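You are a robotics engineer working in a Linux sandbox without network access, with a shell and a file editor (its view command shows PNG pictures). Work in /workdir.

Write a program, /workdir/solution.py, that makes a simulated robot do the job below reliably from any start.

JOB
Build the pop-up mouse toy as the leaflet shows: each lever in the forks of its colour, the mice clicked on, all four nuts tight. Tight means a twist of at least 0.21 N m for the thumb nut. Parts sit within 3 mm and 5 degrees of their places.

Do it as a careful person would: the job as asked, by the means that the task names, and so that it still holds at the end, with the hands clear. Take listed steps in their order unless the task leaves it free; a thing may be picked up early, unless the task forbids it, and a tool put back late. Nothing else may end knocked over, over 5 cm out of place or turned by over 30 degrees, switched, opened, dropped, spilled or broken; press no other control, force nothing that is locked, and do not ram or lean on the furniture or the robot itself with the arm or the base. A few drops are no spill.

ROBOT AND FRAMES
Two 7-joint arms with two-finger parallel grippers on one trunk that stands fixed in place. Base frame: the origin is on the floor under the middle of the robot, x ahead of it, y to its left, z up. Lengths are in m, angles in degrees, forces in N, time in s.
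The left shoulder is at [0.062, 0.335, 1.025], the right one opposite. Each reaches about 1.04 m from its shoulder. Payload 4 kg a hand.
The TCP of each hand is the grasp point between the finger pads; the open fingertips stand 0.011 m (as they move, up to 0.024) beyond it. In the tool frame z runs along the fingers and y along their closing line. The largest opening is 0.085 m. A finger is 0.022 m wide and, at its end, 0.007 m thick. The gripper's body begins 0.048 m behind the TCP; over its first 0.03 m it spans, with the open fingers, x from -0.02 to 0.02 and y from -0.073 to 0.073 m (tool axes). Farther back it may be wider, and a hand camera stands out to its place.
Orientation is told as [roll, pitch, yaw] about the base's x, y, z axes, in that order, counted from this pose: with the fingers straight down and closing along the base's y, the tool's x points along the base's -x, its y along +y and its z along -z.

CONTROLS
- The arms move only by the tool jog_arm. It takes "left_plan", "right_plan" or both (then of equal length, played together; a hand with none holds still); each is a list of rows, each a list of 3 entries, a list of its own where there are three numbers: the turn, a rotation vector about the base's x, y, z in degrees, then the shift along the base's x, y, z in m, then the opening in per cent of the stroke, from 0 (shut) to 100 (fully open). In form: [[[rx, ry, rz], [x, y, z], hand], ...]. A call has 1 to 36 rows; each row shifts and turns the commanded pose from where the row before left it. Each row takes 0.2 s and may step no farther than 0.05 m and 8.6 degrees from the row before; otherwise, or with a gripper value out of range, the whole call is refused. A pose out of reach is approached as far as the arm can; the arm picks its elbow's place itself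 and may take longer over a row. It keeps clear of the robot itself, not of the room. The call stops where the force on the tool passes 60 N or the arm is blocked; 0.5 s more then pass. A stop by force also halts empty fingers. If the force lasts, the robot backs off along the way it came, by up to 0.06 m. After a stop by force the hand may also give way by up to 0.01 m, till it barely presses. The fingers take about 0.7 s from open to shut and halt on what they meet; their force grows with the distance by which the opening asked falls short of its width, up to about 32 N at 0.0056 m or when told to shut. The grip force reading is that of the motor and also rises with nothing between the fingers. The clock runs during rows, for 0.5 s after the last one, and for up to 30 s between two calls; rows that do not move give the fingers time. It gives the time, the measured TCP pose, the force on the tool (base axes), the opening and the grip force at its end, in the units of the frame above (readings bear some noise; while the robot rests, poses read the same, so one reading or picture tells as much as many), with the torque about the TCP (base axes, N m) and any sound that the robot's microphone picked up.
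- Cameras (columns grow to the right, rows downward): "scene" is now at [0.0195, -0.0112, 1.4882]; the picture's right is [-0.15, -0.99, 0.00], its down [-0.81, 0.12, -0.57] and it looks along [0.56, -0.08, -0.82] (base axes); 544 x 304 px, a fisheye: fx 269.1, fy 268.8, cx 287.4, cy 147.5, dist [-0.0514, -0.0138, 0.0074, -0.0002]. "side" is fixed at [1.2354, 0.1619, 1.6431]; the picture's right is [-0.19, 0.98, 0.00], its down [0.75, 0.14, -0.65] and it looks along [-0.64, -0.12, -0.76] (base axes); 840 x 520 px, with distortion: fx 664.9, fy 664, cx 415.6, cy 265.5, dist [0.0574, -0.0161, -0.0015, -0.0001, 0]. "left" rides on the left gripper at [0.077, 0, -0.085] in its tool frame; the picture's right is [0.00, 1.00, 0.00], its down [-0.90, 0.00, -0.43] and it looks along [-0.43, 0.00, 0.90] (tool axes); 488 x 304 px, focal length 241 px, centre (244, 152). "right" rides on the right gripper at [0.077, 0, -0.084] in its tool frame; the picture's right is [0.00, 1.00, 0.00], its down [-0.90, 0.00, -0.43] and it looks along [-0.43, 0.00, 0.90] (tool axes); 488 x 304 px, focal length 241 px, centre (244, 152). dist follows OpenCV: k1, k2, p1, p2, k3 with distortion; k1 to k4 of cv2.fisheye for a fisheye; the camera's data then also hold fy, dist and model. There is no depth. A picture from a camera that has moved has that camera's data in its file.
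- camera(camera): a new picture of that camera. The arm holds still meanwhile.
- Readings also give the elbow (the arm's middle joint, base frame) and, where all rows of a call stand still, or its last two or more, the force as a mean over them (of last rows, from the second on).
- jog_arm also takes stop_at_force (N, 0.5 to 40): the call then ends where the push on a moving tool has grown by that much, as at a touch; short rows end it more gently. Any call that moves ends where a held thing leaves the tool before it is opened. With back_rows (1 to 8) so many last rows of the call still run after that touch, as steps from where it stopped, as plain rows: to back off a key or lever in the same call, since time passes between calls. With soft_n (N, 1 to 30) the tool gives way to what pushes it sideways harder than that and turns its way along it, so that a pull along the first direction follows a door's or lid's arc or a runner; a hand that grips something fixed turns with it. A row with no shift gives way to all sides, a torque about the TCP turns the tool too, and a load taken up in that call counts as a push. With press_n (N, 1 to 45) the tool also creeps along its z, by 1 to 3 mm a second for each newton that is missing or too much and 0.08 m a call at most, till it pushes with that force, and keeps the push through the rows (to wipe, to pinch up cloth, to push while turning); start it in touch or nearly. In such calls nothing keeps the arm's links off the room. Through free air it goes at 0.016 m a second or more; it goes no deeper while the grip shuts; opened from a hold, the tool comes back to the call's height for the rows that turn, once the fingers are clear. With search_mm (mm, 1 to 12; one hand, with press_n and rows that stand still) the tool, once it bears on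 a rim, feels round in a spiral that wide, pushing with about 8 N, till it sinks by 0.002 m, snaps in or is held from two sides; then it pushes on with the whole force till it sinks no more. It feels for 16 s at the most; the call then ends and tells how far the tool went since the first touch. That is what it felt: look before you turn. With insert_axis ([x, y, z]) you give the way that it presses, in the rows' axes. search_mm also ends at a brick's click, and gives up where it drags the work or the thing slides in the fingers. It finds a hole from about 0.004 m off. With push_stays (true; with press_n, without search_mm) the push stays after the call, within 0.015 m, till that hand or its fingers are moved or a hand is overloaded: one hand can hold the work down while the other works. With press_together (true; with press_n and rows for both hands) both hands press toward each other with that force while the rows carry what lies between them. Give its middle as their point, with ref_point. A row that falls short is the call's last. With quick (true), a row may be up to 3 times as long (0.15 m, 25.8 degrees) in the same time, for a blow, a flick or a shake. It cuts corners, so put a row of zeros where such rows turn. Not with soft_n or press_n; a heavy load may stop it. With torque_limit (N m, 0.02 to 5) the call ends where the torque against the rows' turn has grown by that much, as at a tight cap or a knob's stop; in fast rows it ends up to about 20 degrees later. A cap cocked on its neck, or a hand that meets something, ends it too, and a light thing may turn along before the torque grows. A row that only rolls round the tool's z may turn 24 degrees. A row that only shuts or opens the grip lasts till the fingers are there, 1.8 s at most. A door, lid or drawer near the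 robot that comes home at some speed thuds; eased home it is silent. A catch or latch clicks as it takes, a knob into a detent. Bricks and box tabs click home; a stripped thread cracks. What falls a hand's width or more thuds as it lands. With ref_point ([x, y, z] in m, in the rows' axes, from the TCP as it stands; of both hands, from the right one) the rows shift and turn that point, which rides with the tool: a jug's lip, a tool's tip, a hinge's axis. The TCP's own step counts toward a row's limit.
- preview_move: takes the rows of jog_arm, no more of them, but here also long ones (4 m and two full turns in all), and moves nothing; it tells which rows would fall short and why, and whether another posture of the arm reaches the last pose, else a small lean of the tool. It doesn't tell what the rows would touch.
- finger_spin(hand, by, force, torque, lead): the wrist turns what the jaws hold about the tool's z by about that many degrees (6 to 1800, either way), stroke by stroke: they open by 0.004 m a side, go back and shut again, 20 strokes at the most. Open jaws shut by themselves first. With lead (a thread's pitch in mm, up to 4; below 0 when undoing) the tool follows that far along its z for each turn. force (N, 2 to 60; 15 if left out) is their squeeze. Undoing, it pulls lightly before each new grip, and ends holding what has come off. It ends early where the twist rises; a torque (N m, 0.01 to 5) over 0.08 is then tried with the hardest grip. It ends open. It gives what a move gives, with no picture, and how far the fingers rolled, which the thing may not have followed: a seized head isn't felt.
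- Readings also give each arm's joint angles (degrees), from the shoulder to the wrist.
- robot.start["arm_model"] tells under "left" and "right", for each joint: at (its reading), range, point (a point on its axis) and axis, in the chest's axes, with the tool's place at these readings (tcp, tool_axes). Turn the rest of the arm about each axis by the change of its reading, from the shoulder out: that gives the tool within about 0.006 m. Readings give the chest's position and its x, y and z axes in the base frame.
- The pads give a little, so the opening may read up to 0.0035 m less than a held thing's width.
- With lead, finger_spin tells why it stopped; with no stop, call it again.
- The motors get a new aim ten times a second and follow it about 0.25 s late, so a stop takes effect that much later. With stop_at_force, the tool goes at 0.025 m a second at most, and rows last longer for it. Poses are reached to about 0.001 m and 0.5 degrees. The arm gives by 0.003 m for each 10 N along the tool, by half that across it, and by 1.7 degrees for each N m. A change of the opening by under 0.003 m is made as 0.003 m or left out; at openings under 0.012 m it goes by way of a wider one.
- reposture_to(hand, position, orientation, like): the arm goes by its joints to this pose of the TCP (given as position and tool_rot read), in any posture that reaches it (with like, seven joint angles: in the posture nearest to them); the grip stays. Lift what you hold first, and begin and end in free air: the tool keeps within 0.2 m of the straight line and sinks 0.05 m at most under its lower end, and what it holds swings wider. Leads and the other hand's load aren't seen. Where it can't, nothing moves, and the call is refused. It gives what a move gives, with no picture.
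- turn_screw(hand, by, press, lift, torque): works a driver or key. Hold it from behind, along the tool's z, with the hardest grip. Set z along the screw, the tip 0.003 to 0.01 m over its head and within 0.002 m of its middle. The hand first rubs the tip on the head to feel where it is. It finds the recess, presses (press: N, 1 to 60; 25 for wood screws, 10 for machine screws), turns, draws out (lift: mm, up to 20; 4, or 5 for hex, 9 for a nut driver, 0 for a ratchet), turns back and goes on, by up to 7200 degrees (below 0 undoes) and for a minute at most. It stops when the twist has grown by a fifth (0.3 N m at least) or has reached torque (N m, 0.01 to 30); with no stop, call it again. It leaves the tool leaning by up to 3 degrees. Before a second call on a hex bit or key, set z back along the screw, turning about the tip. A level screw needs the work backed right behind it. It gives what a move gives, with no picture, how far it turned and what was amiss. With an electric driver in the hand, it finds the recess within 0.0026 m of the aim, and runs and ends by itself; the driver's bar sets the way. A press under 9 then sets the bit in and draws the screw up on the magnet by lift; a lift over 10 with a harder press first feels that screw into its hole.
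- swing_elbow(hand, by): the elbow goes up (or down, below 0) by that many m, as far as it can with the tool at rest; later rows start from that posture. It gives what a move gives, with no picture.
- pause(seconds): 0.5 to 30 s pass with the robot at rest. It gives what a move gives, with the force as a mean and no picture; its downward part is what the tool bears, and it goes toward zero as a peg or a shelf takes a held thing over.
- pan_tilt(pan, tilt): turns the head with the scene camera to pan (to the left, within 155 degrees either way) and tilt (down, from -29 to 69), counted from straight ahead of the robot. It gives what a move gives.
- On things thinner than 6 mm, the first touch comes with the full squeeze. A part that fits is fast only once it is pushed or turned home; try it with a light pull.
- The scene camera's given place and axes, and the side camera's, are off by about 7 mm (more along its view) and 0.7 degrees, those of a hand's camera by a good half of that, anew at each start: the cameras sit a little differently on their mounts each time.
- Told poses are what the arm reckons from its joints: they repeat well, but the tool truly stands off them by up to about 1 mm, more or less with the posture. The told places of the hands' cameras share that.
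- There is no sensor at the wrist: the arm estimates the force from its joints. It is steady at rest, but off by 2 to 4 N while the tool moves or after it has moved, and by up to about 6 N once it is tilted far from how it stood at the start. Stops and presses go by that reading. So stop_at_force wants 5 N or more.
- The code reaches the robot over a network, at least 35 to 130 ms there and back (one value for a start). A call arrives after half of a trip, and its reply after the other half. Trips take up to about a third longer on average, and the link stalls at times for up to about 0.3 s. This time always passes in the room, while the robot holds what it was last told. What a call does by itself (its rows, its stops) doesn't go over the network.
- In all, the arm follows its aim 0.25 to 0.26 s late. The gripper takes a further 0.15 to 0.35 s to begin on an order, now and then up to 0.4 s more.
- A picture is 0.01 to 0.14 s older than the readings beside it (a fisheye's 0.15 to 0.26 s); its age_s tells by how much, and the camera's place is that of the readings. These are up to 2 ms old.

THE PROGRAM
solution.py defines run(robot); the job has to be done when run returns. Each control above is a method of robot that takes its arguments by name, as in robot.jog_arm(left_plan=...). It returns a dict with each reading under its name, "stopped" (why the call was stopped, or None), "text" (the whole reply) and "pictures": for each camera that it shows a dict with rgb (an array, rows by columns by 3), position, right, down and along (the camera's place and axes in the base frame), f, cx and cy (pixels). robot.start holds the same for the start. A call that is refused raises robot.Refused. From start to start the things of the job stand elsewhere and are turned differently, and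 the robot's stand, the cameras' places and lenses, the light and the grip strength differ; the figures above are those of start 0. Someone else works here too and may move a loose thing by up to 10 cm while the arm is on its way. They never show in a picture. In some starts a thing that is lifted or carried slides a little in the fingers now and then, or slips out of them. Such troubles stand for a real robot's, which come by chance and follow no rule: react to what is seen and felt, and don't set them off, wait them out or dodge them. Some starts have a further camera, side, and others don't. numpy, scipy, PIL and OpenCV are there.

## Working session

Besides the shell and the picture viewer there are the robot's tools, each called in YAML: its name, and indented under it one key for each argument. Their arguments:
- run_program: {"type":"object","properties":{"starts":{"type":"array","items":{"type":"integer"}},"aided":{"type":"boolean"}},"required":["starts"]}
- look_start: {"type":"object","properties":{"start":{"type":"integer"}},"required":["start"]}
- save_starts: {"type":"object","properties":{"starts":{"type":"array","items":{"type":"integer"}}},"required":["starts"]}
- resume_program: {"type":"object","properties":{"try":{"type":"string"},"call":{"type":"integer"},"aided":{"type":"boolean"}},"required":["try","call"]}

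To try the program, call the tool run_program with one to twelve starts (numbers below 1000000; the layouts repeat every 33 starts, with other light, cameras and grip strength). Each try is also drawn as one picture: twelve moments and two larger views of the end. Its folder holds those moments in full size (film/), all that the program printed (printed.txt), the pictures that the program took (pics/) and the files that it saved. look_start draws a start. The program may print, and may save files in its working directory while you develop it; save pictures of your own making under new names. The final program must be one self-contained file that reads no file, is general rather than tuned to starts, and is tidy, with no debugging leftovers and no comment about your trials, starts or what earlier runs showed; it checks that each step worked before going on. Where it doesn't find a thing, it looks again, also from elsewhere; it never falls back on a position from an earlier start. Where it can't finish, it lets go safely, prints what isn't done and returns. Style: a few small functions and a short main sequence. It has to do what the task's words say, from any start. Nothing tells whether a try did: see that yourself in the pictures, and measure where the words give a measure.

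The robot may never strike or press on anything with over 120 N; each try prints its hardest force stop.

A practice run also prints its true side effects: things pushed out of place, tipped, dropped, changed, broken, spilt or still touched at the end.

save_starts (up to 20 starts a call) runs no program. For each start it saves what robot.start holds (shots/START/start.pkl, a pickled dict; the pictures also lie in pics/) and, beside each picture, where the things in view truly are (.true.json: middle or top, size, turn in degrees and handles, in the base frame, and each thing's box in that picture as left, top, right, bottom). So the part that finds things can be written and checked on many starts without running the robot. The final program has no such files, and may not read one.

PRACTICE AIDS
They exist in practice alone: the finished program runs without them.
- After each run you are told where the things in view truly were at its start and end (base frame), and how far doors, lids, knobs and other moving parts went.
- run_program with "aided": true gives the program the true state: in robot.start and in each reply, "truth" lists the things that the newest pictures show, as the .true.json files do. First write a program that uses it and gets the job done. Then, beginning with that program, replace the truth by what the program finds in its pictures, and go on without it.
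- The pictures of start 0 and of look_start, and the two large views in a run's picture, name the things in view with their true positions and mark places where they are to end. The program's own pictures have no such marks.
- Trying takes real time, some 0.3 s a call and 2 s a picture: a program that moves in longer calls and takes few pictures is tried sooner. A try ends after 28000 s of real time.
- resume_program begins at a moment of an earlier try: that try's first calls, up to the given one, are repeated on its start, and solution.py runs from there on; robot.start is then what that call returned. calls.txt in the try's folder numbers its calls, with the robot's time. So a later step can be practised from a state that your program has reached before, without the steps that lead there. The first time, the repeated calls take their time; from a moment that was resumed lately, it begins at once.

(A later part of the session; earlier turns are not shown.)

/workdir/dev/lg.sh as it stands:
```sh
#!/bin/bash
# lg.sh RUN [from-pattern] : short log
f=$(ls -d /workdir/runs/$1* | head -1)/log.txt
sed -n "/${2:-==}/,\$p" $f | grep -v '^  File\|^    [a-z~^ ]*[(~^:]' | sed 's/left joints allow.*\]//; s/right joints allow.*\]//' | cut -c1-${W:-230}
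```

```bash
cd /workdir; cat src/c_vision.py src/d_find.py; cat dev/hooks.py
```

```text
# ---------------------------------------------------------------- seeing
# Hue (degrees), saturation and brightness of each colour.
COLOURS = {"red": ((-15, 17), (0.4, 2), (0.25, 2)), "green": ((84, 140), (0.25, 2), (0.2, 2)),
           "blue": ((198, 240), (0.28, 2), (0.25, 2)), "white": (None, (-1, 0.17), (0.66, 2)),
           "grey": (None, (-1, 0.2), (0.3, 0.93)), "dark": (None, (-1, 2), (-1, 0.45)),
           "pink": ((-45, 16), (0.12, 0.5), (0.4, 2)), "wood": ((22, 62), (0.2, 0.66), (0.4, 2)),
           "yellow": ((43, 70), (0.2, 2), (0.5, 2)), "teal": ((150, 195), (0.13, 0.55), (0.2, 2)),
           "brass": ((20, 65), (0.15, 2), (0.35, 2))}


def ramp(value, limits, width):
    return np.clip(np.minimum(value - limits[0], limits[1] - value) / width + 0.5, 0, 1)


def sample(image, pixels):
    if not pixels.size:
        return np.zeros(pixels.shape[:-1] + image.shape[2:])
    flat = pixels.reshape(-1, pixels.shape[-2], 2).astype(np.float32)
    return cv2.remap(image, flat, None, cv2.INTER_LINEAR).reshape(pixels.shape[:-1] + image.shape[2:])


def camera_frame(picture):
    T = pose(picture["position"])
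    T[:3, :3] = Rotation.from_matrix(np.array([picture[k] for k in ("right", "down", "along")]).T).as_matrix()
    return T


class View:
    """A picture of a hand's camera: its colours, its edges, and the pixels that the hand leaves free."""

    def __init__(self, picture, frame, gains=(1, 1, 1), tool=None, gap=None):
        self.rgb = picture["rgb"].astype(np.float32)
        self.shade = 0.5 if frame[2, 3] < TABLE + 0.3 else 1  # a hand close by takes light away
        self.frame, self.eye = frame, frame[:3, 3]
        self.f, self.centre = picture["f"], np.array([picture["cx"], picture["cy"]]) - 0.5
        fine = cv2.GaussianBlur(cv2.resize(self.rgb, None, fx=2, fy=2, interpolation=cv2.INTER_CUBIC), (0, 0), 1)
        gx, gy = cv2.Sobel(fine, -1, 1, 0) / 4, cv2.Sobel(fine, -1, 0, 1) / 4
        self.tensor = np.dstack([(gx * gx).mean(2), (gx * gy).mean(2), (gy * gy).mean(2)])
        balanced = np.minimum(cv2.GaussianBlur(self.rgb, (0, 0), 0.6) * gains / 255, min(gains))
        self.hsv = cv2.cvtColor(balanced.astype(np.float32), cv2.COLOR_RGB2HSV)
        self.maps = {}
        self.inside = np.pad(np.ones(np.subtract(self.rgb.shape[:2], 4), np.float32), 2)
        self.free, self.tool, self.fingers = self.inside.copy(), tool, tool is not None and finger_solid(gap)
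        for hull in self.fingers.hulls if self.fingers else ():
            self.blank(self.free, moved(tool, hull.points))
        self.free = cv2.erode(self.free, np.ones((3, 3)))

    def project(self, points):
        local = (points - self.eye) @ self.frame[:3, :3]
        return local[..., :2] / np.maximum(local[..., 2:], 0.01) * self.f + self.centre

    def sees(self, points):
        return sample(self.free, self.project(np.atleast_2d(points))) > 0.5

    def blank(self, mask, corners):
        cv2.fillConvexPoly(mask, cv2.convexHull(self.project(corners).round().astype(np.int32)), 0)

    def unexplained(self, things):
        """The free pixels, less those that show an edge or a paint of these things."""
        mask = np.ones_like(self.free)
        for thing in things:
            x, y = self.project(moved(thing.pose, thing.shape.point)).round().astype(int).clip(0, np.subtract(mask.shape[::-1], 1)).T
            mask[y, x] = 0
            for points in thing.shape.painted:
                self.blank(mask, moved(thing.pose, points))
        return self.free * cv2.erode(mask, np.ones((5, 5)))

    def colour(self, name):
        if name not in self.maps:
            hue, saturation, (dim, bright) = COLOURS[name]
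            h, s, v = cv2.split(self.hsv)
            self.maps[name] = ramp(s, saturation, 0.08) * ramp(v, (dim * self.shade, bright), 0.15)
            if hue:
                self.maps[name] *= ramp(wrap(h - np.mean(hue)) + np.mean(hue), hue, 6).astype(np.float32)
        return self.maps[name]

    def lines(self):
        """The directions of the edges, in the table's axes, as three pictures."""
        if "lines" not in self.maps:
            xx, xy, yy = cv2.split(cv2.resize(self.tensor, None, fx=0.5, fy=0.5, interpolation=cv2.INTER_AREA))
            (a, b), (c, d) = unit(self.frame[:2, :2]).tolist()
            parts = (a * a * xx + 2 * a * b * xy + b * b * yy, a * c * xx + (a * d + b * c) * xy + b * d * yy,
                     c * c * xx + 2 * c * d * xy + d * d * yy)
            self.maps["lines"] = [cv2.GaussianBlur(part / (xx + yy + 40), (0, 0), 0.6) for part in parts]
        return self.maps["lines"]

    def strength(self, pixels, normals):
        """How strong an edge lies across each normal."""
        xx, xy, yy = np.moveaxis(sample(self.tensor, pixels * 2 + 0.5), -1, 0)
        nx, ny = normals[..., 0], normals[..., 1]
        across = xx * nx * nx + 2 * xy * nx * ny + yy * ny * ny
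        return np.sqrt(np.maximum(across - 1.5 * (xx + yy - across), 0))

    def nearest_edges(self, pixels, normals, reach):
        """The way along each normal to the likeliest edge, and the trust in it."""
        steps = np.arange(-reach - 1, reach + 1.01, 0.25)
        g = self.strength(pixels[:, None] + steps[:, None] * normals[:, None], normals[:, None])
        mid = g[:, 1:-1]
        merit = (mid > g[:, :-2]) * (mid >= g[:, 2:]) * mid / (mid + 10) * np.exp(-0.85 * (steps[1:-1] / reach) ** 2)
        k = merit.argmax(1)
        a, b, c = (g[np.arange(len(g)), k + i] for i in range(3))
        way = steps[k + 1] + 0.25 * np.clip(0.5 * (a - c) / (a - 2 * b + c - 1e-6), -1, 1)
        return way, (merit.max(1) > 0) * b ** 2 / (b ** 2 + 36)

    def bare(self, points, others):
        """Which points neither the fingers nor other things hide."""
        def hidden(solid, T, among):
            return solid.hides(moved(inv(T), self.eye), moved(inv(T), points[among]))

        bare = (sample(self.inside, self.project(points)) > 0.5) & (points[:, 2] > TABLE + 0.5 * MM)
        doubt = bare & ~self.sees(points)
        if self.fingers and doubt.any():
            bare[doubt] = ~hidden(self.fingers, self.tool, doubt)
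        for thing in others:
            bare[bare] = ~hidden(thing.shape, thing.pose, bare)
        return bare

    def outline(self, shape, T, others=()):
        """The edge points of a shape that show in this view, with their normals in the picture."""
        k = shape.edges(moved(inv(T), self.eye))
        k = k[self.bare(moved(T, shape.point[k]), others)]
        points = moved(T, shape.point[k])
        tangent = unit(self.project(points + 1e-4 * shape.along[k] @ T[:3, :3].T) - self.project(points))
        return points, tangent[:, ::-1] * [1, -1]


def fit(shape, T, views, spread, others=(), reaches=(4, 2.5, 1.5, 1.2), about=None, axes=np.eye(3)):
    """Slides a shape onto the edges in the views; spread is the trust in T (mm and degrees, by axis)."""
    about = moved(T, shape.middle) if about is None else about
    scale = np.kron(np.diag([MM, np.pi / 180]), axes) * np.array(spread, float)
    start, x = T, np.zeros(6)
    for reach in reaches:
        rows, ways, trusts = [], [], []
        for view in views:
            points, normals = view.outline(shape, T, others)
            pixels = view.project(points)
            way, trust = view.nearest_edges(pixels, normals, reach)
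            depth = (points - view.eye) @ view.frame[:3, 2]
            pull = np.c_[normals * view.f, -((pixels - view.centre) * normals).sum(1)] @ view.frame[:3, :3].T / depth[:, None]
            rows.append(np.c_[pull, np.cross(points - about - scale[:3] @ x, pull)] @ scale)
            ways.append(way)
            trusts.append(trust)
        J, way, trust = map(np.concatenate, (rows, ways, trusts))
        step = np.zeros(6)
        for _ in range(4):
            w = trust / (1 + ((way - J @ step) / (0.35 * reach)) ** 2)
            step = np.linalg.solve((J.T * w) @ J + np.eye(6), (J.T * w) @ way - x)
        x += step
        T = shifted(turned(start, np.degrees(scale[3:] @ x), about), scale[:3] @ x)
    return T


def calibrate(pictures, tools):
    """How the camera truly sits against its told place, and its white balance, both from the open fingers."""
    mounts = [inv(tool) @ camera_frame(p) for p, tool in zip(pictures, tools)]
    mount = pose(np.mean(mounts, 0)[:3, 3])
    mount[:3, :3] = Rotation.from_matrix(np.mean(mounts, 0)[:3, :3]).as_matrix()
    dim = np.median([np.sqrt(np.minimum(p["rgb"].max(2), 130) / 130) * 255 for p in pictures], 0)
    view = View(dict(pictures[0], rgb=np.dstack([dim] * 3)), tools[0] @ mount)
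    fingers = FingerOutline()
    points, normals = view.outline(fingers, tools[0])

    def clearness(points):
        g = view.strength(view.project(points), normals)
        return (g / (g + 15)).mean(-1)

    shifts = box(*[np.arange(-reach, reach, 0.8) for reach in (11, 11, 19)]) @ view.frame[:3, :3].T
    likeliest = shifts[np.argsort(-np.concatenate([clearness(points + part[:, None]) for part in np.array_split(shifts, 8)]))[:30]]
    fits = [fit(fingers, shifted(tools[0], shift), [view], (9, 9, 9, 0.8, 0.8, 0.8), reaches=(3, 2, 1.5, 1.5), about=view.eye) for shift in likeliest]
    T = max(fits, key=lambda T: clearness(moved(T @ inv(tools[0]), points)))
    flanks = view.project(moved(T, box([11], (-45.5, 45.5), range(-22, 0, 2))))
    grey = np.median([sample(p["rgb"].astype(np.float32), flanks) for p in pictures], (0, 1))
    return inv(mount) @ inv(T) @ view.frame @ BIAS, np.array([1.04, 1.01, 0.95]) * grey.mean() / grey


BIAS = pose(mm(0, -1.3, -0.5))


# ---------------------------------------------------------------- finding
def screens(things, shape, T, views):
    """The things that may hide a part of this shape in the views."""
    sights = np.vstack([np.linspace(moved(T, shape.middle), view.eye, 20) for view in views])
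    return [t for t in things if t.kind not in (RACK, TRAY, LEAFLET) and t.distance(sights).min() < shape.radius + 0.01]


def facing(views, point, count=4):
    """The nearest views that show a point."""
    return sorted((v for v in views if v.sees(point)[0]), key=lambda v: norm(v.eye - point))[:count]


def likeness(shape, T, views, others=(), nudges=np.eye(4)[None]):
    """How well edges and colours bear out a shape at T, for each small nudge of it (0 to 1)."""
    def pixels(points):
        return view.project(np.einsum("nij,pj->npi", nudges[:, :3, :3], points, optimize=True) + nudges[:, None, :3, 3])

    edges, colours = [], {}
    for view in views:
        points, normals = view.outline(shape, T, others)
        every = len(points) // 400 + 1
        g = view.strength(pixels(points[::every]), normals[::every])
        edges.append(g / (g + 7))
        k = shape.faces(moved(inv(T), view.eye))
        k = k[view.bare(moved(T, shape.skin[k]), others)]
        for name in set(shape.colour[k]) - {""}:
            points = moved(T, shape.skin[k][shape.colour[k] == name])
            colours.setdefault(name, []).append(sample(view.colour(name), pixels(points[::len(points) // 100 + 1])))
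    if not colours:
        return np.zeros(len(nudges))
    colours = [np.hstack(c) for c in colours.values()]
    weights = [c.shape[1] ** 0.5 for c in colours]
    edges = np.hstack(edges)
    sunk = TABLE - 4 * MM - ((nudges @ T)[:, 2, :3] @ shape.corners.T).min(1) - (nudges @ T)[:, 2, 3]
    return 0.6 * edges.sum(1) / (edges.shape[1] + 5) + 0.4 * np.average([c.mean(1) for c in colours], 0, weights) - 10 * sunk.clip(0)


def shake(shape, T, views, spread, others=(), scales=(1, 0.6, 0.3), count=150):
    """The best of many poses around T, and its likeness."""
    dice = np.random.default_rng(0)
    for scale in scales:
        x = dice.normal(size=(count, 6)) * spread * scale
        x[0] = 0
        about = moved(T, shape.middle)
        nudges = np.tile(np.eye(4), (count, 1, 1))
        nudges[:, :3, :3] = Rotation.from_rotvec(x[:, 3:], degrees=True).as_matrix()
        nudges[:, :3, 3] = about + x[:, :3] * MM - nudges[:, :3, :3] @ about
        scores = likeness(shape, T, views, others, nudges)
        T = nudges[scores.argmax()] @ T
    return scores.max(), T


def best(scored, count):
    return [T for _, T in sorted(scored, key=lambda pair: -pair[0])[:count]]


def settle(kind, guesses, views, others=(), play=3.0, lift=None, tilt=None):
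    """The thing that the views show near one of the guessed poses; play, lift (mm) and tilt say how far off it may be."""
    shape, tilt = kind.shape, tilt or kind.tilt
    spread = np.array([play, play, lift or min(tilt + 0.7, 3), tilt, tilt, min(np.degrees(3 * MM / shape.radius), 8)])
    guesses = best([shake(kind.sketch if kind in LEVERS else shape, T, views, spread, others) for T in guesses], 3)
    for count in (3, 1) if kind.twins else ():
        twins = best([shake(shape, T @ twin, views, spread, others, (0.3,), 40) for T in guesses[:count] for twin in kind.twins], count + 1)
        guesses = best([shake(shape, T, views, spread, others, (0.6, 0.3)) for T in twins + guesses[count:]], 4)
    fits = [fit(shape, T, views, 2 * spread, others, (*wide, 2.5, 1.5, 1.5, 1.2)) for T in guesses for wide in ((), (6, 4))]
    return max((Thing(kind, T, likeness(shape, T, views, others)[0]) for T in fits), key=lambda thing: thing.score)


def taken(kind, T, things):
    """Whether one of the things, and more of it than a stud, is in the place of the core of this one."""
    core = moved(T, kind.shape.hulls[0].points.mean(0)) + np.vstack([np.zeros(3), box((-5.3, 5.3), (-5.3, 5.3), [0])])
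    return any((thing.distance(core) < 1.5 * MM).sum() > 1 + (kind is BOARD) for thing in things)


def distinct(found, known):
    things = []
    for thing in sorted(found, key=lambda thing: -thing.score):
        if likely(thing) and not taken(thing.kind, thing.pose, known + things):
            things.append(thing)
    return things


def likely(thing):
    return thing.score > (0.58 if thing.kind is BOARD else 0.48)


def clear(thing):
    return thing.score > (0.52 if thing.kind is MOUSE else 0.62)


class Map:
    """The views laid over each other on level planes. With the known things blanked out, it serves to find what has fallen."""
    LEVEL, LOW, HIGH = 6 * MM, np.array([0.34, -0.7]), np.array([1.02, 0.7])

    def __init__(self, views, mirages, known=()):
        self.views, self.mirages, self.fallen, self.layers = views, mirages, bool(known), {}
        self.free = [view.unexplained(known) for view in views]

    def layer(self, name, level, cell):
        """A colour's share in each cell, or with name 0 to 2 a part of the tensor of the edges."""
        if (name, level, cell) not in self.layers:
            if cell > 2:
                fine = self.layer(name, level, 2)
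                layer = cv2.resize(fine, None, fx=2 / cell, fy=2 / cell, interpolation=cv2.INTER_AREA)
            else:
                total, count = np.zeros((2, *((self.HIGH - self.LOW) / (2 * MM)).astype(int)), np.float32)
                for view, mask in zip(self.views, self.free):
                    to_table = np.array([[0, 2 * MM, self.LOW[0] + MM], [2 * MM, 0, self.LOW[1] + MM], [0, 0, TABLE + level * self.LEVEL]])
                    lens = np.array([[view.f, 0, view.centre[0]], [0, view.f, view.centre[1]], [0, 0, 1]])
                    H = lens @ view.frame[:3, :3].T @ (to_table - np.outer(view.eye, [0, 0, 1]))
                    free, image = (cv2.warpPerspective(a, H, total.shape[::-1], flags=cv2.INTER_LINEAR | cv2.WARP_INVERSE_MAP)
                                   for a in (mask, view.colour(name) if name in COLOURS else view.lines()[name]))
                    total += free * image
                    count += free
                layer = total / (count + 0.3)
            self.layers[name, level, cell] = layer
        return self.layers[name, level, cell]

    @staticmethod
    def marks(shape, T):
        """The traits by which a resting shape shows from above, each a list of (layer, place, weight)."""
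        eye = moved(inv(T), UP * 99)
        k = shape.faces(eye)
        skin, names = moved(T, shape.skin[k]), shape.colour[k]
        traits = {}
        for name in set(names) - {""}:
            points = skin[names == name][::(names == name).sum() // 25 + 1]
            traits[name] = [(name, p, 1 / len(points)) for p in points]
        k = shape.edges(eye)
        points, along = moved(T, shape.point[k]), unit(shape.along[k] @ T[:3, :3].T)
        flank = (np.abs(along @ T[:3, 1]) < 0.7) * np.sign(shape.point[k, 1] + 1e-9)
        for side in set(flank):
            chosen = np.flatnonzero(flank == side)[::(flank == side).sum() // 18 + 1]
            traits[side] = [(i, p, w / len(chosen)) for p, (x, y, _) in zip(points[chosen], along[chosen])
                           for i, w in enumerate((y * y - 0.3, -2 * x * y, x * x - 0.3))]
        halo = (points + np.multiply.outer((-7 * MM, 7 * MM), np.cross(along, UP))).reshape(-1, 3)
        gap, nearest = cKDTree(skin[:, :2]).query(halo[:, :2])
        for name in set(names) & {"dark", "grey", "yellow", *ROWS}:
            out = halo[(gap > 5 * MM) & (names[nearest] == name)]
            out = out[::len(out) // 16 + 1]
            traits[name] += [(name, p, -0.8 / len(out)) for p in out]
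        return list(traits.values())

    def response(self, trait, cell):
        total = np.zeros_like(self.layer(0, 1, cell))
        for name, p, weight in trait:
            layer = self.layer(name, round((p[2] - TABLE) / self.LEVEL), cell)
            i, j = np.round(p[:2] / (cell * MM)).astype(int)
            rows, columns = (slice(max(-d, 0), max(n - max(d, 0), 0)) for d, n in zip((i, j), total.shape))
            total[rows, columns] += np.float32(weight) * layer[rows.start + i:rows.stop + i, columns.start + j:columns.stop + j]
        return np.log(np.maximum(total, 0) + 0.04)

    def hints(self, kind, known):
        """Sets of free poses at which a thing of this kind may be, the likeliest first."""
        rests = kind.spills if self.fallen else kind.rests
        cell = 2 if kind.shape.radius < 0.05 else 4 if len(rests) < 1000 else 8
        scores = np.array([np.mean([self.response(t, cell) for t in self.marks(kind.sketch, T)], 0).astype(np.float16) for T in rests])
        top = np.exp(scores.max(0).astype(np.float32))
        for _ in range(40):
            i, j = np.unravel_index(top.argmax(), top.shape)
            at = np.r_[self.LOW + (np.array([i, j]) + 0.5) * cell * MM, 0]
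            poses = [shifted(rests[k], at) for k in np.argsort(-scores[:, i, j])[:19 if kind in (MOUSE, BOARD) else 8 if self.fallen else 3]]
            if not all(taken(kind, T, known) for T in poses[:1 + 2 * self.fallen]):
                yield poses
            cv2.circle(top, (int(j), int(i)), int(18 / cell), 0, -1)

    def examine(self, kind, guesses, known):
        """The thing near the guesses; it scores less in mid-air or where a close look was in vain, and nothing if it is another lever."""
        views = facing(self.views, moved(guesses[0], kind.shape.middle))
        if not views:
            return Thing(kind, guesses[0])
        play = dict(lift=5, tilt=6) if self.fallen else {}
        thing = settle(kind, guesses, views, screens(known, kind.shape, guesses[0], views), **play)
        afloat = self.fallen and thing.cloud[:, 2].min() > TABLE + 6 * MM and all(t.distance(thing.cloud).min() > 5 * MM for t in known)
        thing.score -= 0.02 * self.fallen + 0.12 * afloat + 0.06 * sum(norm(thing.middle - place) < 0.02 for place in self.mirages)
        if kind in LEVERS and kind is not max(LEVERS, key=lambda other: likeness(other.shape, thing.pose, views)[0]):
            thing.score = 0
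        return thing

    def find(self, kind, count, known, found):
        """Up to count things of a kind that are not among the known ones; some may have been found already."""
        sure = list(filter(clear, distinct(found, known)))
        if len(sure) < count:
            hints = islice(self.hints(kind, known + sure), count - len(sure) + (6 if self.fallen else 3 if count > 1 else 1))
            found = found + [self.examine(kind, guesses, known) for guesses in hints]
        return distinct(found, known)[:count]

    def clutter(self, known):
        """Points over whatever else lies on the table."""
        other = 1 - np.maximum(self.layer("wood", 2, 4), self.layer("teal", 2, 4)) > 0.75
        cells = np.argwhere(cv2.morphologyEx(other.astype(np.uint8), cv2.MORPH_OPEN, np.ones((12, 12))))
        points = np.c_[self.LOW + (cells + 0.5) * 4 * MM, np.full(len(cells), TABLE + 0.03)]
        return points[cKDTree(np.vstack([t.cloud[:, :2] for t in known])).query(points[:, :2])[0] > 0.012]


# ======================= development hooks (not in the final program)
import pickle, base64, time, traceback, sys
import ctypes, glob, os
for _l in glob.glob(os.path.dirname(np.__file__) + '/../numpy.libs/*openblas*'): ctypes.CDLL(_l).scipy_openblas_set_num_threads64_(1)
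cv2.setNumThreads(1)
_LOG = open('log.txt', 'w'); _REC = []; _N = dict(call=0, pic=0, t=0.0, truth=None); _STATES = {}
_KINDS = {k.name: k for k in [BASE, *LEVERS, MOUSE, SPACER, BOARD, NUT, RACK, TRAY, LEAFLET]}
_SEATS = {s.name: s for st in STEPS for s in st}
def _log(*a): print(*a, file=_LOG, flush=True)
def _f(v, n=1): return '[' + ' '.join(f'{x:.{n}f}' for x in v) + ']'
def _six(T): return _f(np.r_[T[:3, 3] * 1000, Rotation.from_matrix(T[:3, :3]).as_euler('xyz', degrees=True)])
class _Proxy:
    def __init__(s, r): s.r = r; s.start = r.start; s.Refused = r.Refused
    def __getattr__(s, name):
        def f(**o):
            _N['call'] += 1
            try: r = getattr(s.r, name)(**o)
            except s.r.Refused as e: _log(f"  #{_N['call']} {name} REFUSED {e}"); raise
            _N['t'] = r.get('t', _N['t'])
            if name == 'camera':
                _N['pic'] += 1; _N['truth'] = r.get('truth'); _REC.append(('pic', _N['call'], {k: v for k, v in r['pictures'][o['camera']].items() if k != 'rgb'}, r.get('truth')))
                return r
            side = o.get('hand') or ('left' if 'left_plan' in o else 'right'); plan = o.get(side + '_plan')
            op = {k: v for k, v in o.items() if not k.endswith('_plan') and k not in ('hand', 'position', 'orientation', 'like')}
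            txt = ' | '.join(l for l in r['text'].split('\n') if l.strip() and not l.startswith(('left_', 'right_', 't:', 'chest', 'head', 'truth', 'stopped in', 'left joints', 'right joints')))[:400]
            _log(f"  #{_N['call']} t{_N['t']:.0f} {name[:6]} {side[0]} {len(plan) if plan else ''} {op or ''} p{_f(np.array(r[side+'_position'])*1000)} r{_f(r[side+'_tool_rot'])} F{_f(r[side+'_wrist_force'])} M{_f(r[side+'_moment'],2)} g{r[side+'_finger_gap']*1000:.1f} q{_f(r[side+'_joint angles'],0)} {('STOP ' + str(r['stopped']).replace(': the force on the tool changed by as much as was asked', ' touch').replace('stopped in ', '').split('; the commanded')[0]) if r['stopped'] else ''} {txt}")
            return r
        return f
def _snap(b):
    return dict(things=[(t.kind.name, t.pose.copy(), next((s.name for s, p in b.seated.items() if p is t), None)) for t in b.things],
                arms=[(a.fix, a.gains, a.aim.copy(), a.opening, a.reading if False else None) for a in b.arms], slide=b.slide.copy(), call=_N['call'])
def _restore(b, st, clutter=None):
    b.leaflet, b.trays, b.loose, b.seated = [], [], [], {}
    for n, T, seat in st['things']:
        t = Thing(_KINDS[n], T)
        if t.kind is LEAFLET: b.leaflet.append(t)
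        elif t.kind in (RACK, TRAY): b.trays.append(t)
        elif t.kind is BASE: b.base = t
        elif seat: b.seated[_SEATS[seat]] = t; t.fast = t.kind in (MOUSE, NUT)
        else: b.loose.append(t)
    for a, (fix, gains, aim, opening, _) in zip(b.arms, st['arms']): a.fix, a.gains, a.aim, a.opening = fix, gains, aim, opening
    b.slide = st['slide']; b.clutter = cKDTree(np.zeros((1, 3)) if clutter is None or not len(clutter) else clutter)
def _vs(thing):
    n = {'base': 'toy base', 'mouse': 'mouse head', 'spacer': 'wooden spacer', 'board': 'cheese board', 'nut': 'thumb nut'}.get(thing.kind.name, thing.kind.name.replace('lever', 'paddle lever'))
    c = [t for t in _N['truth'] or [] if t['name'] == n]
    if not c: return ''
    t = min(c, key=lambda t: norm(np.array(t['centre']) - thing.middle))
    return f"err{_f((thing.middle - t['centre']) * 1000)} yaw{wrap(heading(thing.pose[:3, 0]) - 90 - t['yaw']):.1f} tilt {angle(thing.pose[:3, 2], UP):.1f}/{t['tilt']}"
_B = [None]
def _wrap(name, before=None, after=None, owner=None):
    f = getattr(owner, name) if owner else globals()[name]
    def g(*a, **k):
        x = before(*a, **k) if before else None; t0 = time.process_time()
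        try: r = f(*a, **k)
        except Mishap as e: _log(f'!! {name}: {type(e).__name__} {e}'); raise
        if after: after(r, x, time.process_time() - t0, *a, **k)
        return r
    setattr(owner, name, g) if owner else globals().__setitem__(name, g)
def _d(A, B): return f"d{_f((B - A)[:3, 3] * 1000)}{_f(turn_between(A, B))}"
_wrap('__init__', after=lambda r, x, dt, b, robot: _B.__setitem__(0, b), owner=Bench)
_wrap('look', after=lambda v, x, dt, a: _REC.append(('look', _N['call'], a.side, a.tool, a.gap, _snap(_B[0]), a.held and _B[0].things.index(a.held), a.hold)), owner=Arm)
_wrap('view', after=lambda v, x, dt, a, p, tool: _REC.append(('view', _N['call'], a.side, tool, a.gap, v.frame, a.gains, list(p['position']))), owner=Arm)
_wrap('survey', before=lambda b: _log('== survey'), after=lambda r, x, dt, b: _log(f'survey {dt:.0f}s', '; '.join(f'{t.kind.name} {t.score:.2f} {_six(t.pose)}' for t in b.things)), owner=Bench)
_wrap('plan', after=lambda m, x, dt, b, part, *a, **k: _log(f"plan {dt:.1f}s {part.kind.name} {m.arm.side} w{m.width} pick {_six(m.pick)} lean {angle(m.pick[:3,2],-UP):.0f} put {_six(m.put)} lean {angle(m.put[:3,2],-UP):.0f} final {m.final}"), owner=Bench)
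_wrap('settle', after=lambda r, x, dt, kind, g, views, *a, **k: len(views) == 1 and _log(f'    settle {kind.name} {r.score:.2f} {dt:.1f}s'))
_wrap('see_base', before=lambda b, v: b.base.pose, after=lambda r, x, dt, b, v: _log(f'see_base {_six(b.base.pose)} {_d(x, b.base.pose)} {_vs(b.base)}'))
_wrap('see_part', before=lambda b, p, v: p.pose, after=lambda r, x, dt, b, p, v: _log(f'see_part {p.kind.name} {_six(p.pose)} {_d(x, p.pose)} {_vs(p)}'))
_wrap('see_around', before=lambda b, p, v: [(t, t.pose) for t in b.things], after=lambda r, x, dt, b, p, v: _log(f'see_around {dt:.1f}s', *[f'{t.kind.name} {_d(T, t.pose)}' for t, T in x if T is not t.pose]))
_wrap('see_held', before=lambda a, v: a.held.pose, after=lambda r, x, dt, a, v: _log(f'see_held {_six(a.held.pose)} {_d(x, a.held.pose)} score {likeness(a.held.shape, a.held.pose, [v])[0]:.2f} {_vs(a.held)}'))
_wrap('see_stud', before=lambda b, *a: b.base.pose, after=lambda r, x, dt, b, *a: _log(f'see_stud {_d(x, b.base.pose)}'))
_wrap('misfit', after=lambda r, x, dt, b, p, s: sys._getframe(2).f_code.co_name == 'inspect' and _log(f'misfit {s.name} {_six(inv(b.base.pose @ s.pose) @ p.pose)} across {r[0]*1000:.1f} up {r[1]*1000:.1f} turn {r[2]:.1f} fast {p.fast} {_vs(p)}'))
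_wrap('inspect', after=lambda r, x, dt, b, a, p, s: _log(f'inspect {s.name} {r}'))
_wrap('see_mounted', after=lambda r, x, dt, b, p, s, v: _log(f'see_mounted {s.name} {_six(inv(b.base.pose @ s.pose) @ p.pose)} {_vs(p)}'))
_wrap('over', after=lambda r, x, dt, a, T: _N.get('over') != _N['call'] and (_N.__setitem__('over', _N['call']), sys._getframe(2).f_code.co_name != 'press' and _log(f'over {a.held and a.held.kind.name} {_f((a.tool - T)[:3, 3] * 1000)}')), owner=Arm)
def _mark(b, name):
    _STATES[_N['call']] = (_snap(b), b.clutter.data); _log(f"== {name} (state at call {_N['call']}, t{_N['t']:.0f})")
_wrap('build', before=lambda b, s, *a: _mark(b, s.name))
_wrap('make_room', before=lambda b: _mark(b, 'make_room'))
for _n in ('clear_hands', 'approach', 'nudge', 'grip', 'set_down', 'line_up', 'let_go', 'draw_base', 'lower', 'slide_home', 'click_home', 'screw_home'): _wrap(_n, before=lambda *a, _n=_n, **k: _log('-', _n))
_run = run
def run(robot):
    try:
        if RESUME:
            st, cl, lk = pickle.loads(base64.b64decode(RESUME)); _N['call'] = st['call']
            b = Bench(_Proxy(robot)); _restore(b, st, cl)
            rd = robot.pause(seconds=0.5); _N['call'] += 1
            for a in b.arms:
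                a.reading = rd
                if lk and a.side == lk[0] and lk[3] is not None: a.held, a.hold, a.width, a.origin = b.things[lk[3]], lk[4], round(lk[2]), None
            resume(b)
        else: _run(_Proxy(robot))
    except BaseException: _log(traceback.format_exc()); print(traceback.format_exc()[-200:])
    finally: pickle.dump((_REC, _STATES), open('rec.pkl', 'wb')); _log(f"END t{_N['t']:.0f} calls {_N['call']} pics {_N['pic']} cpu {time.process_time():.0f}")
def resume(bench):
    global Bench
    cls = Bench; Bench = lambda robot: bench
    ch, sv = clear_hands, cls.survey
    def once(b): globals()['clear_hands'] = ch
    def once2(): del bench.survey
    globals()['clear_hands'] = once; bench.survey = once2
    _run(bench.arms[0].robot)
```

```bash
cd /workdir; for r in runs/021_start141 runs/021_start144; do grep -A9 -- "- screw_home" $r/log.txt | cut -c1-330 | head -44; echo; done; cat dev/sh.sh dev/ev.py
```

```text
- screw_home
  #585 t1079 finger l  {'by': 1800, 'lead': np.float64(1.25), 'torque': 0.36} p[678.3 182.5 859.3] r[0.2 0.2 -13.1] F[0.0 1.4 0.2] M[-0.24 -0.06 0.15] g44.0 q[-1 59 -38 54 33 76 163]  fingers rolled: 870.0 | strokes: 6
over nut [-0.8 0.9 4.5]
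  #586 t1152 finger l  {'by': 1800, 'lead': np.float64(1.25), 'torque': 0.36} p[678.3 182.8 856.6] r[0.1 0.3 -13.2] F[1.2 1.4 -1.3] M[-0.36 0.05 0.24] g44.0 q[-0 59 -37 54 32 75 163]  fingers rolled: 900.0 | strokes: 6
over nut [-0.8 1.2 1.8]
  #587 t1154 jog_ar l 2  p[678.3 182.8 856.6] r[0.1 0.3 -13.2] F[1.3 1.3 -1.3] M[-0.37 0.05 0.22] g28.8 q[-0 59 -37 54 32 75 163]  
  #588 t1214 finger l  {'by': 1800, 'lead': np.float64(1.25), 'torque': 0.36} p[678.6 183.2 855.7] r[0.2 -0.9 162.0] F[-1.0 0.0 -0.1] M[-0.16 -0.18 0.16] g43.2 q[13 55 -0 54 0 72 5] STOP the twist at the wrist rose to the torque asked for fingers rolled: 398.0 | strokes: 6 | stopped: the twist at the wrist rose to the torque ask
  #589 t1216 jog_ar l 3  p[678.6 183.2 855.7] r[0.2 -0.9 162.0] F[-1.0 -0.1 -0.2] M[-0.15 -0.17 0.16] g40.4 q[13 55 -0 54 0 72 5]  
  #590 t1217 jog_ar l 4  p[678.5 183.2 891.1] r[0.2 -0.9 162.0] F[-0.6 0.7 -1.4] M[-0.21 -0.11 0.05] g40.4 q[13 53 -0 51 0 76 5]  
  #591 t1218 jog_ar l 4  p[678.2 183.4 906.0] r[0.2 -0.8 162.0] F[-1.0 1.8 -1.0] M[-0.21 -0.16 0.04] g85.2 q[13 52 -1 50 0 78 5]  
--
- screw_home
  #670 t1446 finger r  {'by': 1800, 'lead': np.float64(1.25), 'torque': 0.36} p[688.7 -25.1 860.1] r[-0.6 0.1 37.5] F[1.1 1.1 1.1] M[-0.20 0.33 0.17] g42.4 q[31 66 24 29 -21 86 -162]  fingers rolled: 940.0 | strokes: 6
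over nut [1.4 0.6 3.9]
  #671 t1506 finger r  {'by': 1800, 'lead': np.float64(1.25), 'torque': 0.36} p[688.6 -25.6 857.5] r[-0.1 0.4 47.1] F[-0.3 1.1 -0.7] M[-0.21 -0.08 0.12] g42.4 q[30 67 20 28 -18 87 -154]  fingers rolled: 710.0 | strokes: 5
over nut [1.3 0.1 1.3]
  #672 t1507 jog_ar r 2  p[688.6 -25.5 858.5] r[-0.1 0.4 47.1] F[-1.6 1.2 -0.3] M[-0.19 -0.16 0.11] g28.0 q[30 67 19 28 -18 87 -154]  
  #673 t1560 finger r  {'by': 1800, 'lead': np.float64(1.25), 'torque': 0.36} p[687.2 -25.9 857.7] r[0.7 -0.3 120.4] F[0.0 -0.4 2.1] M[0.09 0.08 0.07] g42.4 q[28 67 9 27 -9 87 -83] STOP the twist at the wrist rose to the torque asked for fingers rolled: 501.0 | strokes: 5 | stopped: the twist at the wrist rose to the torque aske
  #674 t1561 jog_ar r 3  p[687.2 -25.8 857.8] r[0.7 -0.3 120.4] F[0.1 -0.4 2.2] M[0.09 0.09 0.08] g42.4 q[28 67 9 27 -9 87 -83]  
  #675 t1562 jog_ar r 4  p[688.0 -26.5 892.6] r[0.7 -0.3 120.3] F[-0.4 0.5 0.7] M[-0.05 0.03 0.00] g42.4 q[27 67 9 21 -9 93 -83]  
  #676 t1564 jog_ar r 4  p[686.7 -27.2 907.8] r[0.5 -0.3 120.4] F[1.0 -1.3 0.9] M[0.15 0.19 0.00] g85.2 q[27 66 9 20 -9 95 -84]  
--
- screw_home
  #689 t1653 finger l  {'by': 1800, 'lead': np.float64(1.25), 'torque': 0.36} p[610.0 177.6 860.1] r[1.0 0.2 -22.6] F[0.4 -0.4 -1.8] M[-0.07 0.01 0.12] g42.4 q[-4 52 -41 73 35 68 163]  fingers rolled: 880.0 | strokes: 6
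over nut [-0.5 -1.4 4.7]
  #690 t1712 finger l  {'by': 1800, 'lead': np.float64(1.25), 'torque': 0.36} p[610.1 177.9 858.5] r[0.3 -0.3 -22.8] F[-0.7 0.5 -0.2] M[-0.15 -0.06 0.10] g42.4 q[-6 53 -45 74 38 68 162]  fingers rolled: 720.0 | strokes: 5
over nut [-0.4 -1.1 3.1]
  #691 t1776 finger l  {'by': 1800, 'lead': np.float64(1.25), 'torque': 0.36} p[609.7 177.7 856.0] r[-0.8 -0.1 120.0] F[0.8 0.0 -2.1] M[-0.12 0.21 0.13] g42.4 q[10 46 -11 75 10 60 37] STOP the twist at the wrist rose to the torque asked for fingers rolled: 553.0 | strokes: 6 | stopped: the twist at the wrist rose to the torque a
  #692 t1777 jog_ar l 3  p[609.7 177.7 856.0] r[-0.8 -0.1 120.0] F[0.7 0.0 -2.1] M[-0.13 0.22 0.12] g42.4 q[10 46 -11 75 10 60 37]  
  #693 t1779 jog_ar l 4  p[609.6 177.3 891.6] r[-0.8 -0.1 120.0] F[-0.5 1.3 -2.9] M[-0.33 -0.04 -0.05] g42.4 q[10 43 -12 73 10 65 38]  
  #694 t1781 jog_ar l 4  p[609.8 177.5 906.3] r[-0.8 0.0 120.0] F[-0.7 1.2 -3.1] M[-0.17 -0.20 0.11] g85.2 q[10 42 -12 72 9 67 38]  
    settle base with the board 0.78 0.7s
--
- screw_home
  #707 t1868 finger r  {'by': 1800, 'lead': np.float64(1.25), 'torque': 0.36} p[618.5 -31.0 859.7] r[0.6 0.5 28.0] F[-0.6 1.4 1.2] M[-0.18 0.02 0.03] g44.0 q[41 56 32 56 -28 75 -165]  fingers rolled: 890.0 | strokes: 6
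over nut [-0.7 -0.4 4.6]
  #708 t1940 finger r  {'by': 1800, 'lead': np.float64(1.25), 'torque': 0.36} p[617.8 -31.1 857.8] r[0.6 -0.1 27.3] F[1.1 0.1 -0.1] M[-0.13 0.25 0.14] g44.0 q[41 56 33 58 -28 74 -165]  fingers rolled: 900.0 | strokes: 6
over nut [-1.4 -0.5 2.7]
  #709 t1991 finger r  {'by': 1800, 'lead': np.float64(1.25), 'torque': 0.36} p[617.1 -31.0 856.6] r[-0.6 -0.6 167.0] F[-0.9 0.7 1.8] M[-0.09 0.00 0.15] g43.2 q[29 53 2 57 -3 70 -39] STOP the twist at the wrist rose to the torque asked for fingers rolled: 373.0 | strokes: 5 | stopped: the twist at the wrist rose to the torque as
  #710 t1992 jog_ar r 3  p[617.1 -31.0 856.6] r[-0.6 -0.6 167.0] F[-0.8 0.7 1.9] M[-0.10 0.02 0.14] g40.4 q[29 53 2 57 -3 70 -39]  
  #711 t1994 jog_ar r 4  p[617.5 -31.2 891.5] r[-0.6 -0.6 167.0] F[0.6 1.3 -0.2] M[-0.17 0.27 0.02] g40.4 q[29 52 2 54 -3 74 -39]  
  #712 t1995 jog_ar r 4  p[617.4 -30.9 906.4] r[-0.7 -0.5 167.0] F[2.0 -0.7 -0.1] M[0.10 0.46 0.06] g85.2 q[29 51 2 53 -3 76 -39]  
    settle base with the board 0.75 0.8s

- screw_home
  #483 t965 finger l  {'by': 1800, 'lead': np.float64(1.25), 'torque': 0.36} p[705.0 70.3 860.8] r[1.0 0.5 -6.4] F[1.1 -0.7 0.7] M[0.11 0.07 -0.16] g42.4 q[18 68 -24 27 23 88 158]  fingers rolled: 920.0 | strokes: 6
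over nut [-0.3 0.6 4.7]
  #484 t1038 finger l  {'by': 1800, 'lead': np.float64(1.25), 'torque': 0.36} p[704.9 70.9 858.0] r[0.3 0.2 -6.0] F[1.8 -0.1 1.2] M[-0.02 0.18 -0.04] g42.4 q[17 67 -22 29 21 86 158]  fingers rolled: 900.0 | strokes: 6
over nut [-0.4 1.2 1.9]
  #485 t1039 jog_ar l 2  p[704.9 71.0 858.0] r[0.3 0.2 -6.0] F[1.7 -0.1 1.2] M[-0.04 0.18 -0.07] g28.0 q[17 67 -22 29 21 86 158]  
  #486 t1079 finger l  {'by': 1800, 'lead': np.float64(1.25), 'torque': 0.36} p[705.8 71.0 857.5] r[0.1 0.0 56.6] F[2.4 -0.3 1.5] M[0.03 0.32 -0.11] g42.4 q[19 66 -14 30 13 85 98] STOP the twist at the wrist rose to the torque asked for fingers rolled: 322.0 | strokes: 4 | stopped: the twist at the wrist rose to the torque asked
  #487 t1080 jog_ar l 3  p[705.8 71.0 857.6] r[0.0 0.0 56.6] F[2.4 -0.3 1.5] M[0.03 0.32 -0.11] g42.4 q[19 66 -14 30 13 85 98]  
  #488 t1082 jog_ar l 4  p[706.1 71.3 892.8] r[0.1 0.0 56.6] F[1.6 -0.3 0.7] M[0.09 0.10 -0.31] g42.4 q[19 66 -14 24 12 90 99]  
  #489 t1083 jog_ar l 4  p[705.5 70.7 907.8] r[0.0 0.0 56.6] F[1.0 -0.5 1.5] M[0.12 0.03 -0.23] g85.1 q[20 66 -14 22 12 93 99]  
--
- screw_home
  #502 t1172 finger r  {'by': 1800, 'lead': np.float64(1.25), 'torque': 0.36} p[699.4 -138.3 860.3] r[1.3 1.3 28.3] F[0.6 1.0 -0.2] M[-0.14 0.04 0.16] g44.0 q[25 62 29 41 -26 83 -158]  fingers rolled: 900.0 | strokes: 6
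over nut [0.8 -0.7 5.6]
  #503 t1244 finger r  {'by': 1800, 'lead': np.float64(1.25), 'torque': 0.36} p[698.6 -138.7 858.2] r[1.8 0.8 27.8] F[0.2 1.0 1.2] M[-0.16 0.00 0.06] g44.0 q[24 61 27 43 -25 81 -158]  fingers rolled: 900.0 | strokes: 6
over nut [0.0 -1.1 3.5]
  #504 t1294 finger r  {'by': 1800, 'lead': np.float64(1.25), 'torque': 0.36} p[697.8 -139.3 857.3] r[-0.8 -2.0 174.0] F[-0.4 0.1 0.4] M[-0.12 -0.11 -0.03] g43.5 q[16 60 0 41 -2 80 -21] STOP the twist at the wrist rose to the torque asked for fingers rolled: 373.0 | strokes: 5 | stopped: the twist at the wrist rose to the torque
  #505 t1295 jog_ar r 3  p[697.8 -139.3 857.3] r[-0.8 -2.0 174.0] F[-0.5 0.2 0.4] M[-0.14 -0.12 -0.03] g40.3 q[16 60 0 41 -2 80 -21]  
  #506 t1296 jog_ar r 4  p[698.2 -139.6 892.3] r[-0.8 -2.0 174.0] F[1.1 0.2 -0.2] M[-0.06 -0.11 -0.01] g40.3 q[16 59 1 38 -2 85 -22]  
  #507 t1298 jog_ar r 4  p[698.4 -139.5 907.2] r[-0.8 -1.8 174.0] F[0.5 0.7 0.3] M[-0.18 -0.03 0.02] g84.8 q[16 59 1 36 -2 87 -22]  
    settle base with the board 0.84 0.8s
--
- screw_home
  #530 t1413 finger l  {'by': 1800, 'lead': np.float64(1.25), 'torque': 0.36} p[638.5 72.7 859.1] r[0.2 1.2 -17.7] F[1.0 -0.3 1.8] M[0.02 0.10 -0.07] g42.4 q[10 59 -37 54 32 77 158]  fingers rolled: 930.0 | strokes: 6
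over nut [-0.5 0.4 3.5]
  #531 t1472 finger l  {'by': 1800, 'lead': np.float64(1.25), 'torque': 0.36} p[638.1 72.2 856.3] r[0.7 1.3 -17.8] F[1.4 0.1 1.8] M[0.04 0.14 -0.16] g41.9 q[11 60 -37 53 32 77 157]  fingers rolled: 720.0 | strokes: 5
over nut [-0.9 -0.1 0.7]
  #532 t1474 jog_ar l 2  p[638.4 72.1 857.2] r[0.6 1.3 -17.8] F[1.5 -0.4 1.6] M[0.03 0.12 -0.13] g28.0 q[11 59 -37 53 32 77 157]  
  #533 t1527 finger l  {'by': 1800, 'lead': np.float64(1.25), 'torque': 0.36} p[638.4 73.0 856.5] r[1.7 -0.4 54.9] F[1.2 0.0 1.6] M[0.08 0.08 -0.15] g42.4 q[16 57 -22 53 19 74 91] STOP the twist at the wrist rose to the torque asked for fingers rolled: 502.0 | strokes: 5 | stopped: the twist at the wrist rose to the torque asked
  #534 t1528 jog_ar l 3  p[638.4 73.0 856.6] r[1.7 -0.4 54.9] F[1.2 0.0 1.7] M[0.08 0.09 -0.14] g42.4 q[16 57 -22 53 19 74 91]  
  #535 t1529 jog_ar l 4  p[638.1 73.4 891.5] r[1.7 -0.4 54.8] F[1.6 -0.3 0.3] M[0.01 0.26 -0.26] g42.4 q[16 55 -22 50 19 79 92]  
  #536 t1531 jog_ar l 4  p[638.1 73.6 906.7] r[1.6 -0.4 54.9] F[1.5 -0.4 1.4] M[0.15 0.14 -0.15] g84.8 q[16 54 -22 49 19 81 92]  
--
- screw_home
  #563 t1654 finger r  {'by': 1800, 'lead': np.float64(1.25), 'torque': 0.36} p[626.8 -136.4 859.6] r[0.0 0.0 17.4] F[-0.1 0.8 -0.1] M[-0.24 0.02 -0.07] g44.0 q[37 52 39 68 -32 70 -161]  fingers rolled: 970.0 | strokes: 6
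over nut [-0.6 1.7 4.1]
  #564 t1714 finger r  {'by': 1800, 'lead': np.float64(1.25), 'torque': 0.36} p[627.0 -136.6 857.4] r[0.1 -0.7 17.3] F[-0.2 0.6 0.1] M[0.06 -0.01 0.07] g44.0 q[37 52 38 69 -32 68 -161]  fingers rolled: 720.0 | strokes: 5
over nut [-0.4 1.5 1.9]
  #565 t1715 jog_ar r 2  p[627.0 -136.6 857.5] r[0.1 -0.7 17.3] F[-0.2 0.6 0.2] M[0.05 -0.01 0.08] g28.8 q[37 52 38 69 -32 68 -161]  
  #566 t1768 finger r  {'by': 1800, 'lead': np.float64(1.25), 'torque': 0.36} p[626.6 -137.2 857.1] r[-0.6 -0.2 113.9] F[0.3 1.2 0.3] M[-0.20 0.08 -0.05] g43.5 q[26 48 16 68 -13 64 -76] STOP the twist at the wrist rose to the torque asked for fingers rolled: 476.0 | strokes: 5 | stopped: the twist at the wrist rose to the torque
  #567 t1769 jog_ar r 3  p[626.5 -137.2 857.0] r[-0.6 -0.2 113.9] F[0.4 1.2 0.3] M[-0.20 0.09 -0.06] g40.3 q[26 48 16 68 -13 64 -76]  
  #568 t1771 jog_ar r 4  p[626.9 -137.1 892.2] r[-0.6 -0.2 113.9] F[-0.3 1.4 -0.3] M[-0.08 -0.16 -0.06] g40.3 q[26 46 16 66 -13 69 -77]  
  #569 t1772 jog_ar r 4  p[626.6 -137.0 907.0] r[-0.8 -0.2 113.9] F[0.3 0.4 0.1] M[-0.09 -0.04 0.05] g85.1 q[26 46 16 65 -12 71 -77]  

#!/bin/bash
# sh.sh RUN [from] : log without the plain moves
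W=400 /workdir/dev/lg.sh "$1" "${2:-==}" | sed 's/ q\[[^]]*\]//; s/ M\[[^]]*\]//; s/{.stop_at_force.: \([0-9]*\)}/f\1/; s/jog_ar //; s/; the commanded pose.*//' | grep -v '^    settle' | awk '!/^  #/ || /STOP|heard|REFUSED|finger/ || ENVIRON["A"]' | cut -c1-${W:-200}
# ev.py RUN... : drops and mishaps, with where the part then truly lay
from rec import *
import re
for run in sys.argv[1:]:
    r=Run(run); print('##',run); last=''; step=''; kind=None
    for l in open(r.dir+'/log.txt'):
        l=l.rstrip()
        if l.startswith('  #'): last=l
        if l.startswith('plan '): kind=next(k for k in KINDS.values() if re.match(r'plan \S+ '+k.name+' ',l))
        if l.startswith('CHAOS') or (l.startswith('  #') and 'held thing left' in l): print(' ',l[:30] if l[0]=='C' else 'SLIP '+kind.name, re.sub(r' r\[.*','',last))
        if l.startswith('- nudge'): print('  nudge', re.sub(r' r\[.*','',last))
        if l.startswith('!!') and not re.match('!! (build|approach|make_room)',l) and 'held thing' not in l: print(' ',l[:110], last.split()[0])
        m=re.match(r'== make_room \(state at call (\d+)',l)
        if m and kind:
            c=int(m[1]); b=restore(r.states[c][0]); tr=[t for t in alltruth(r,c) if t['name']==tname(kind)]; o=[]
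            prev=[t.middle for t in restore(r.states[min(r.states)][0]).loose]
            for t in b.loose:
                if min(norm(t.middle-p) for p in prev)>.008:
                    q,d=tmatch(t.kind,t.middle,alltruth(r,c)); o.append(f"{t.kind.name} {(t.middle*1000).round().astype(int)} base{(moved(inv(b.base.pose),t.middle)*1000).round().astype(int)} t{t.tilt:.0f}"+(f"/{q['tilt']} e{d*1000:.0f}" if q else ' ?'))
            print(f'     @{c}','; '.join(o), 'LACK '+str([k.name for k in PARTS if b.lacking(k)]) if any(b.lacking(k) for k in PARTS) else '')
```

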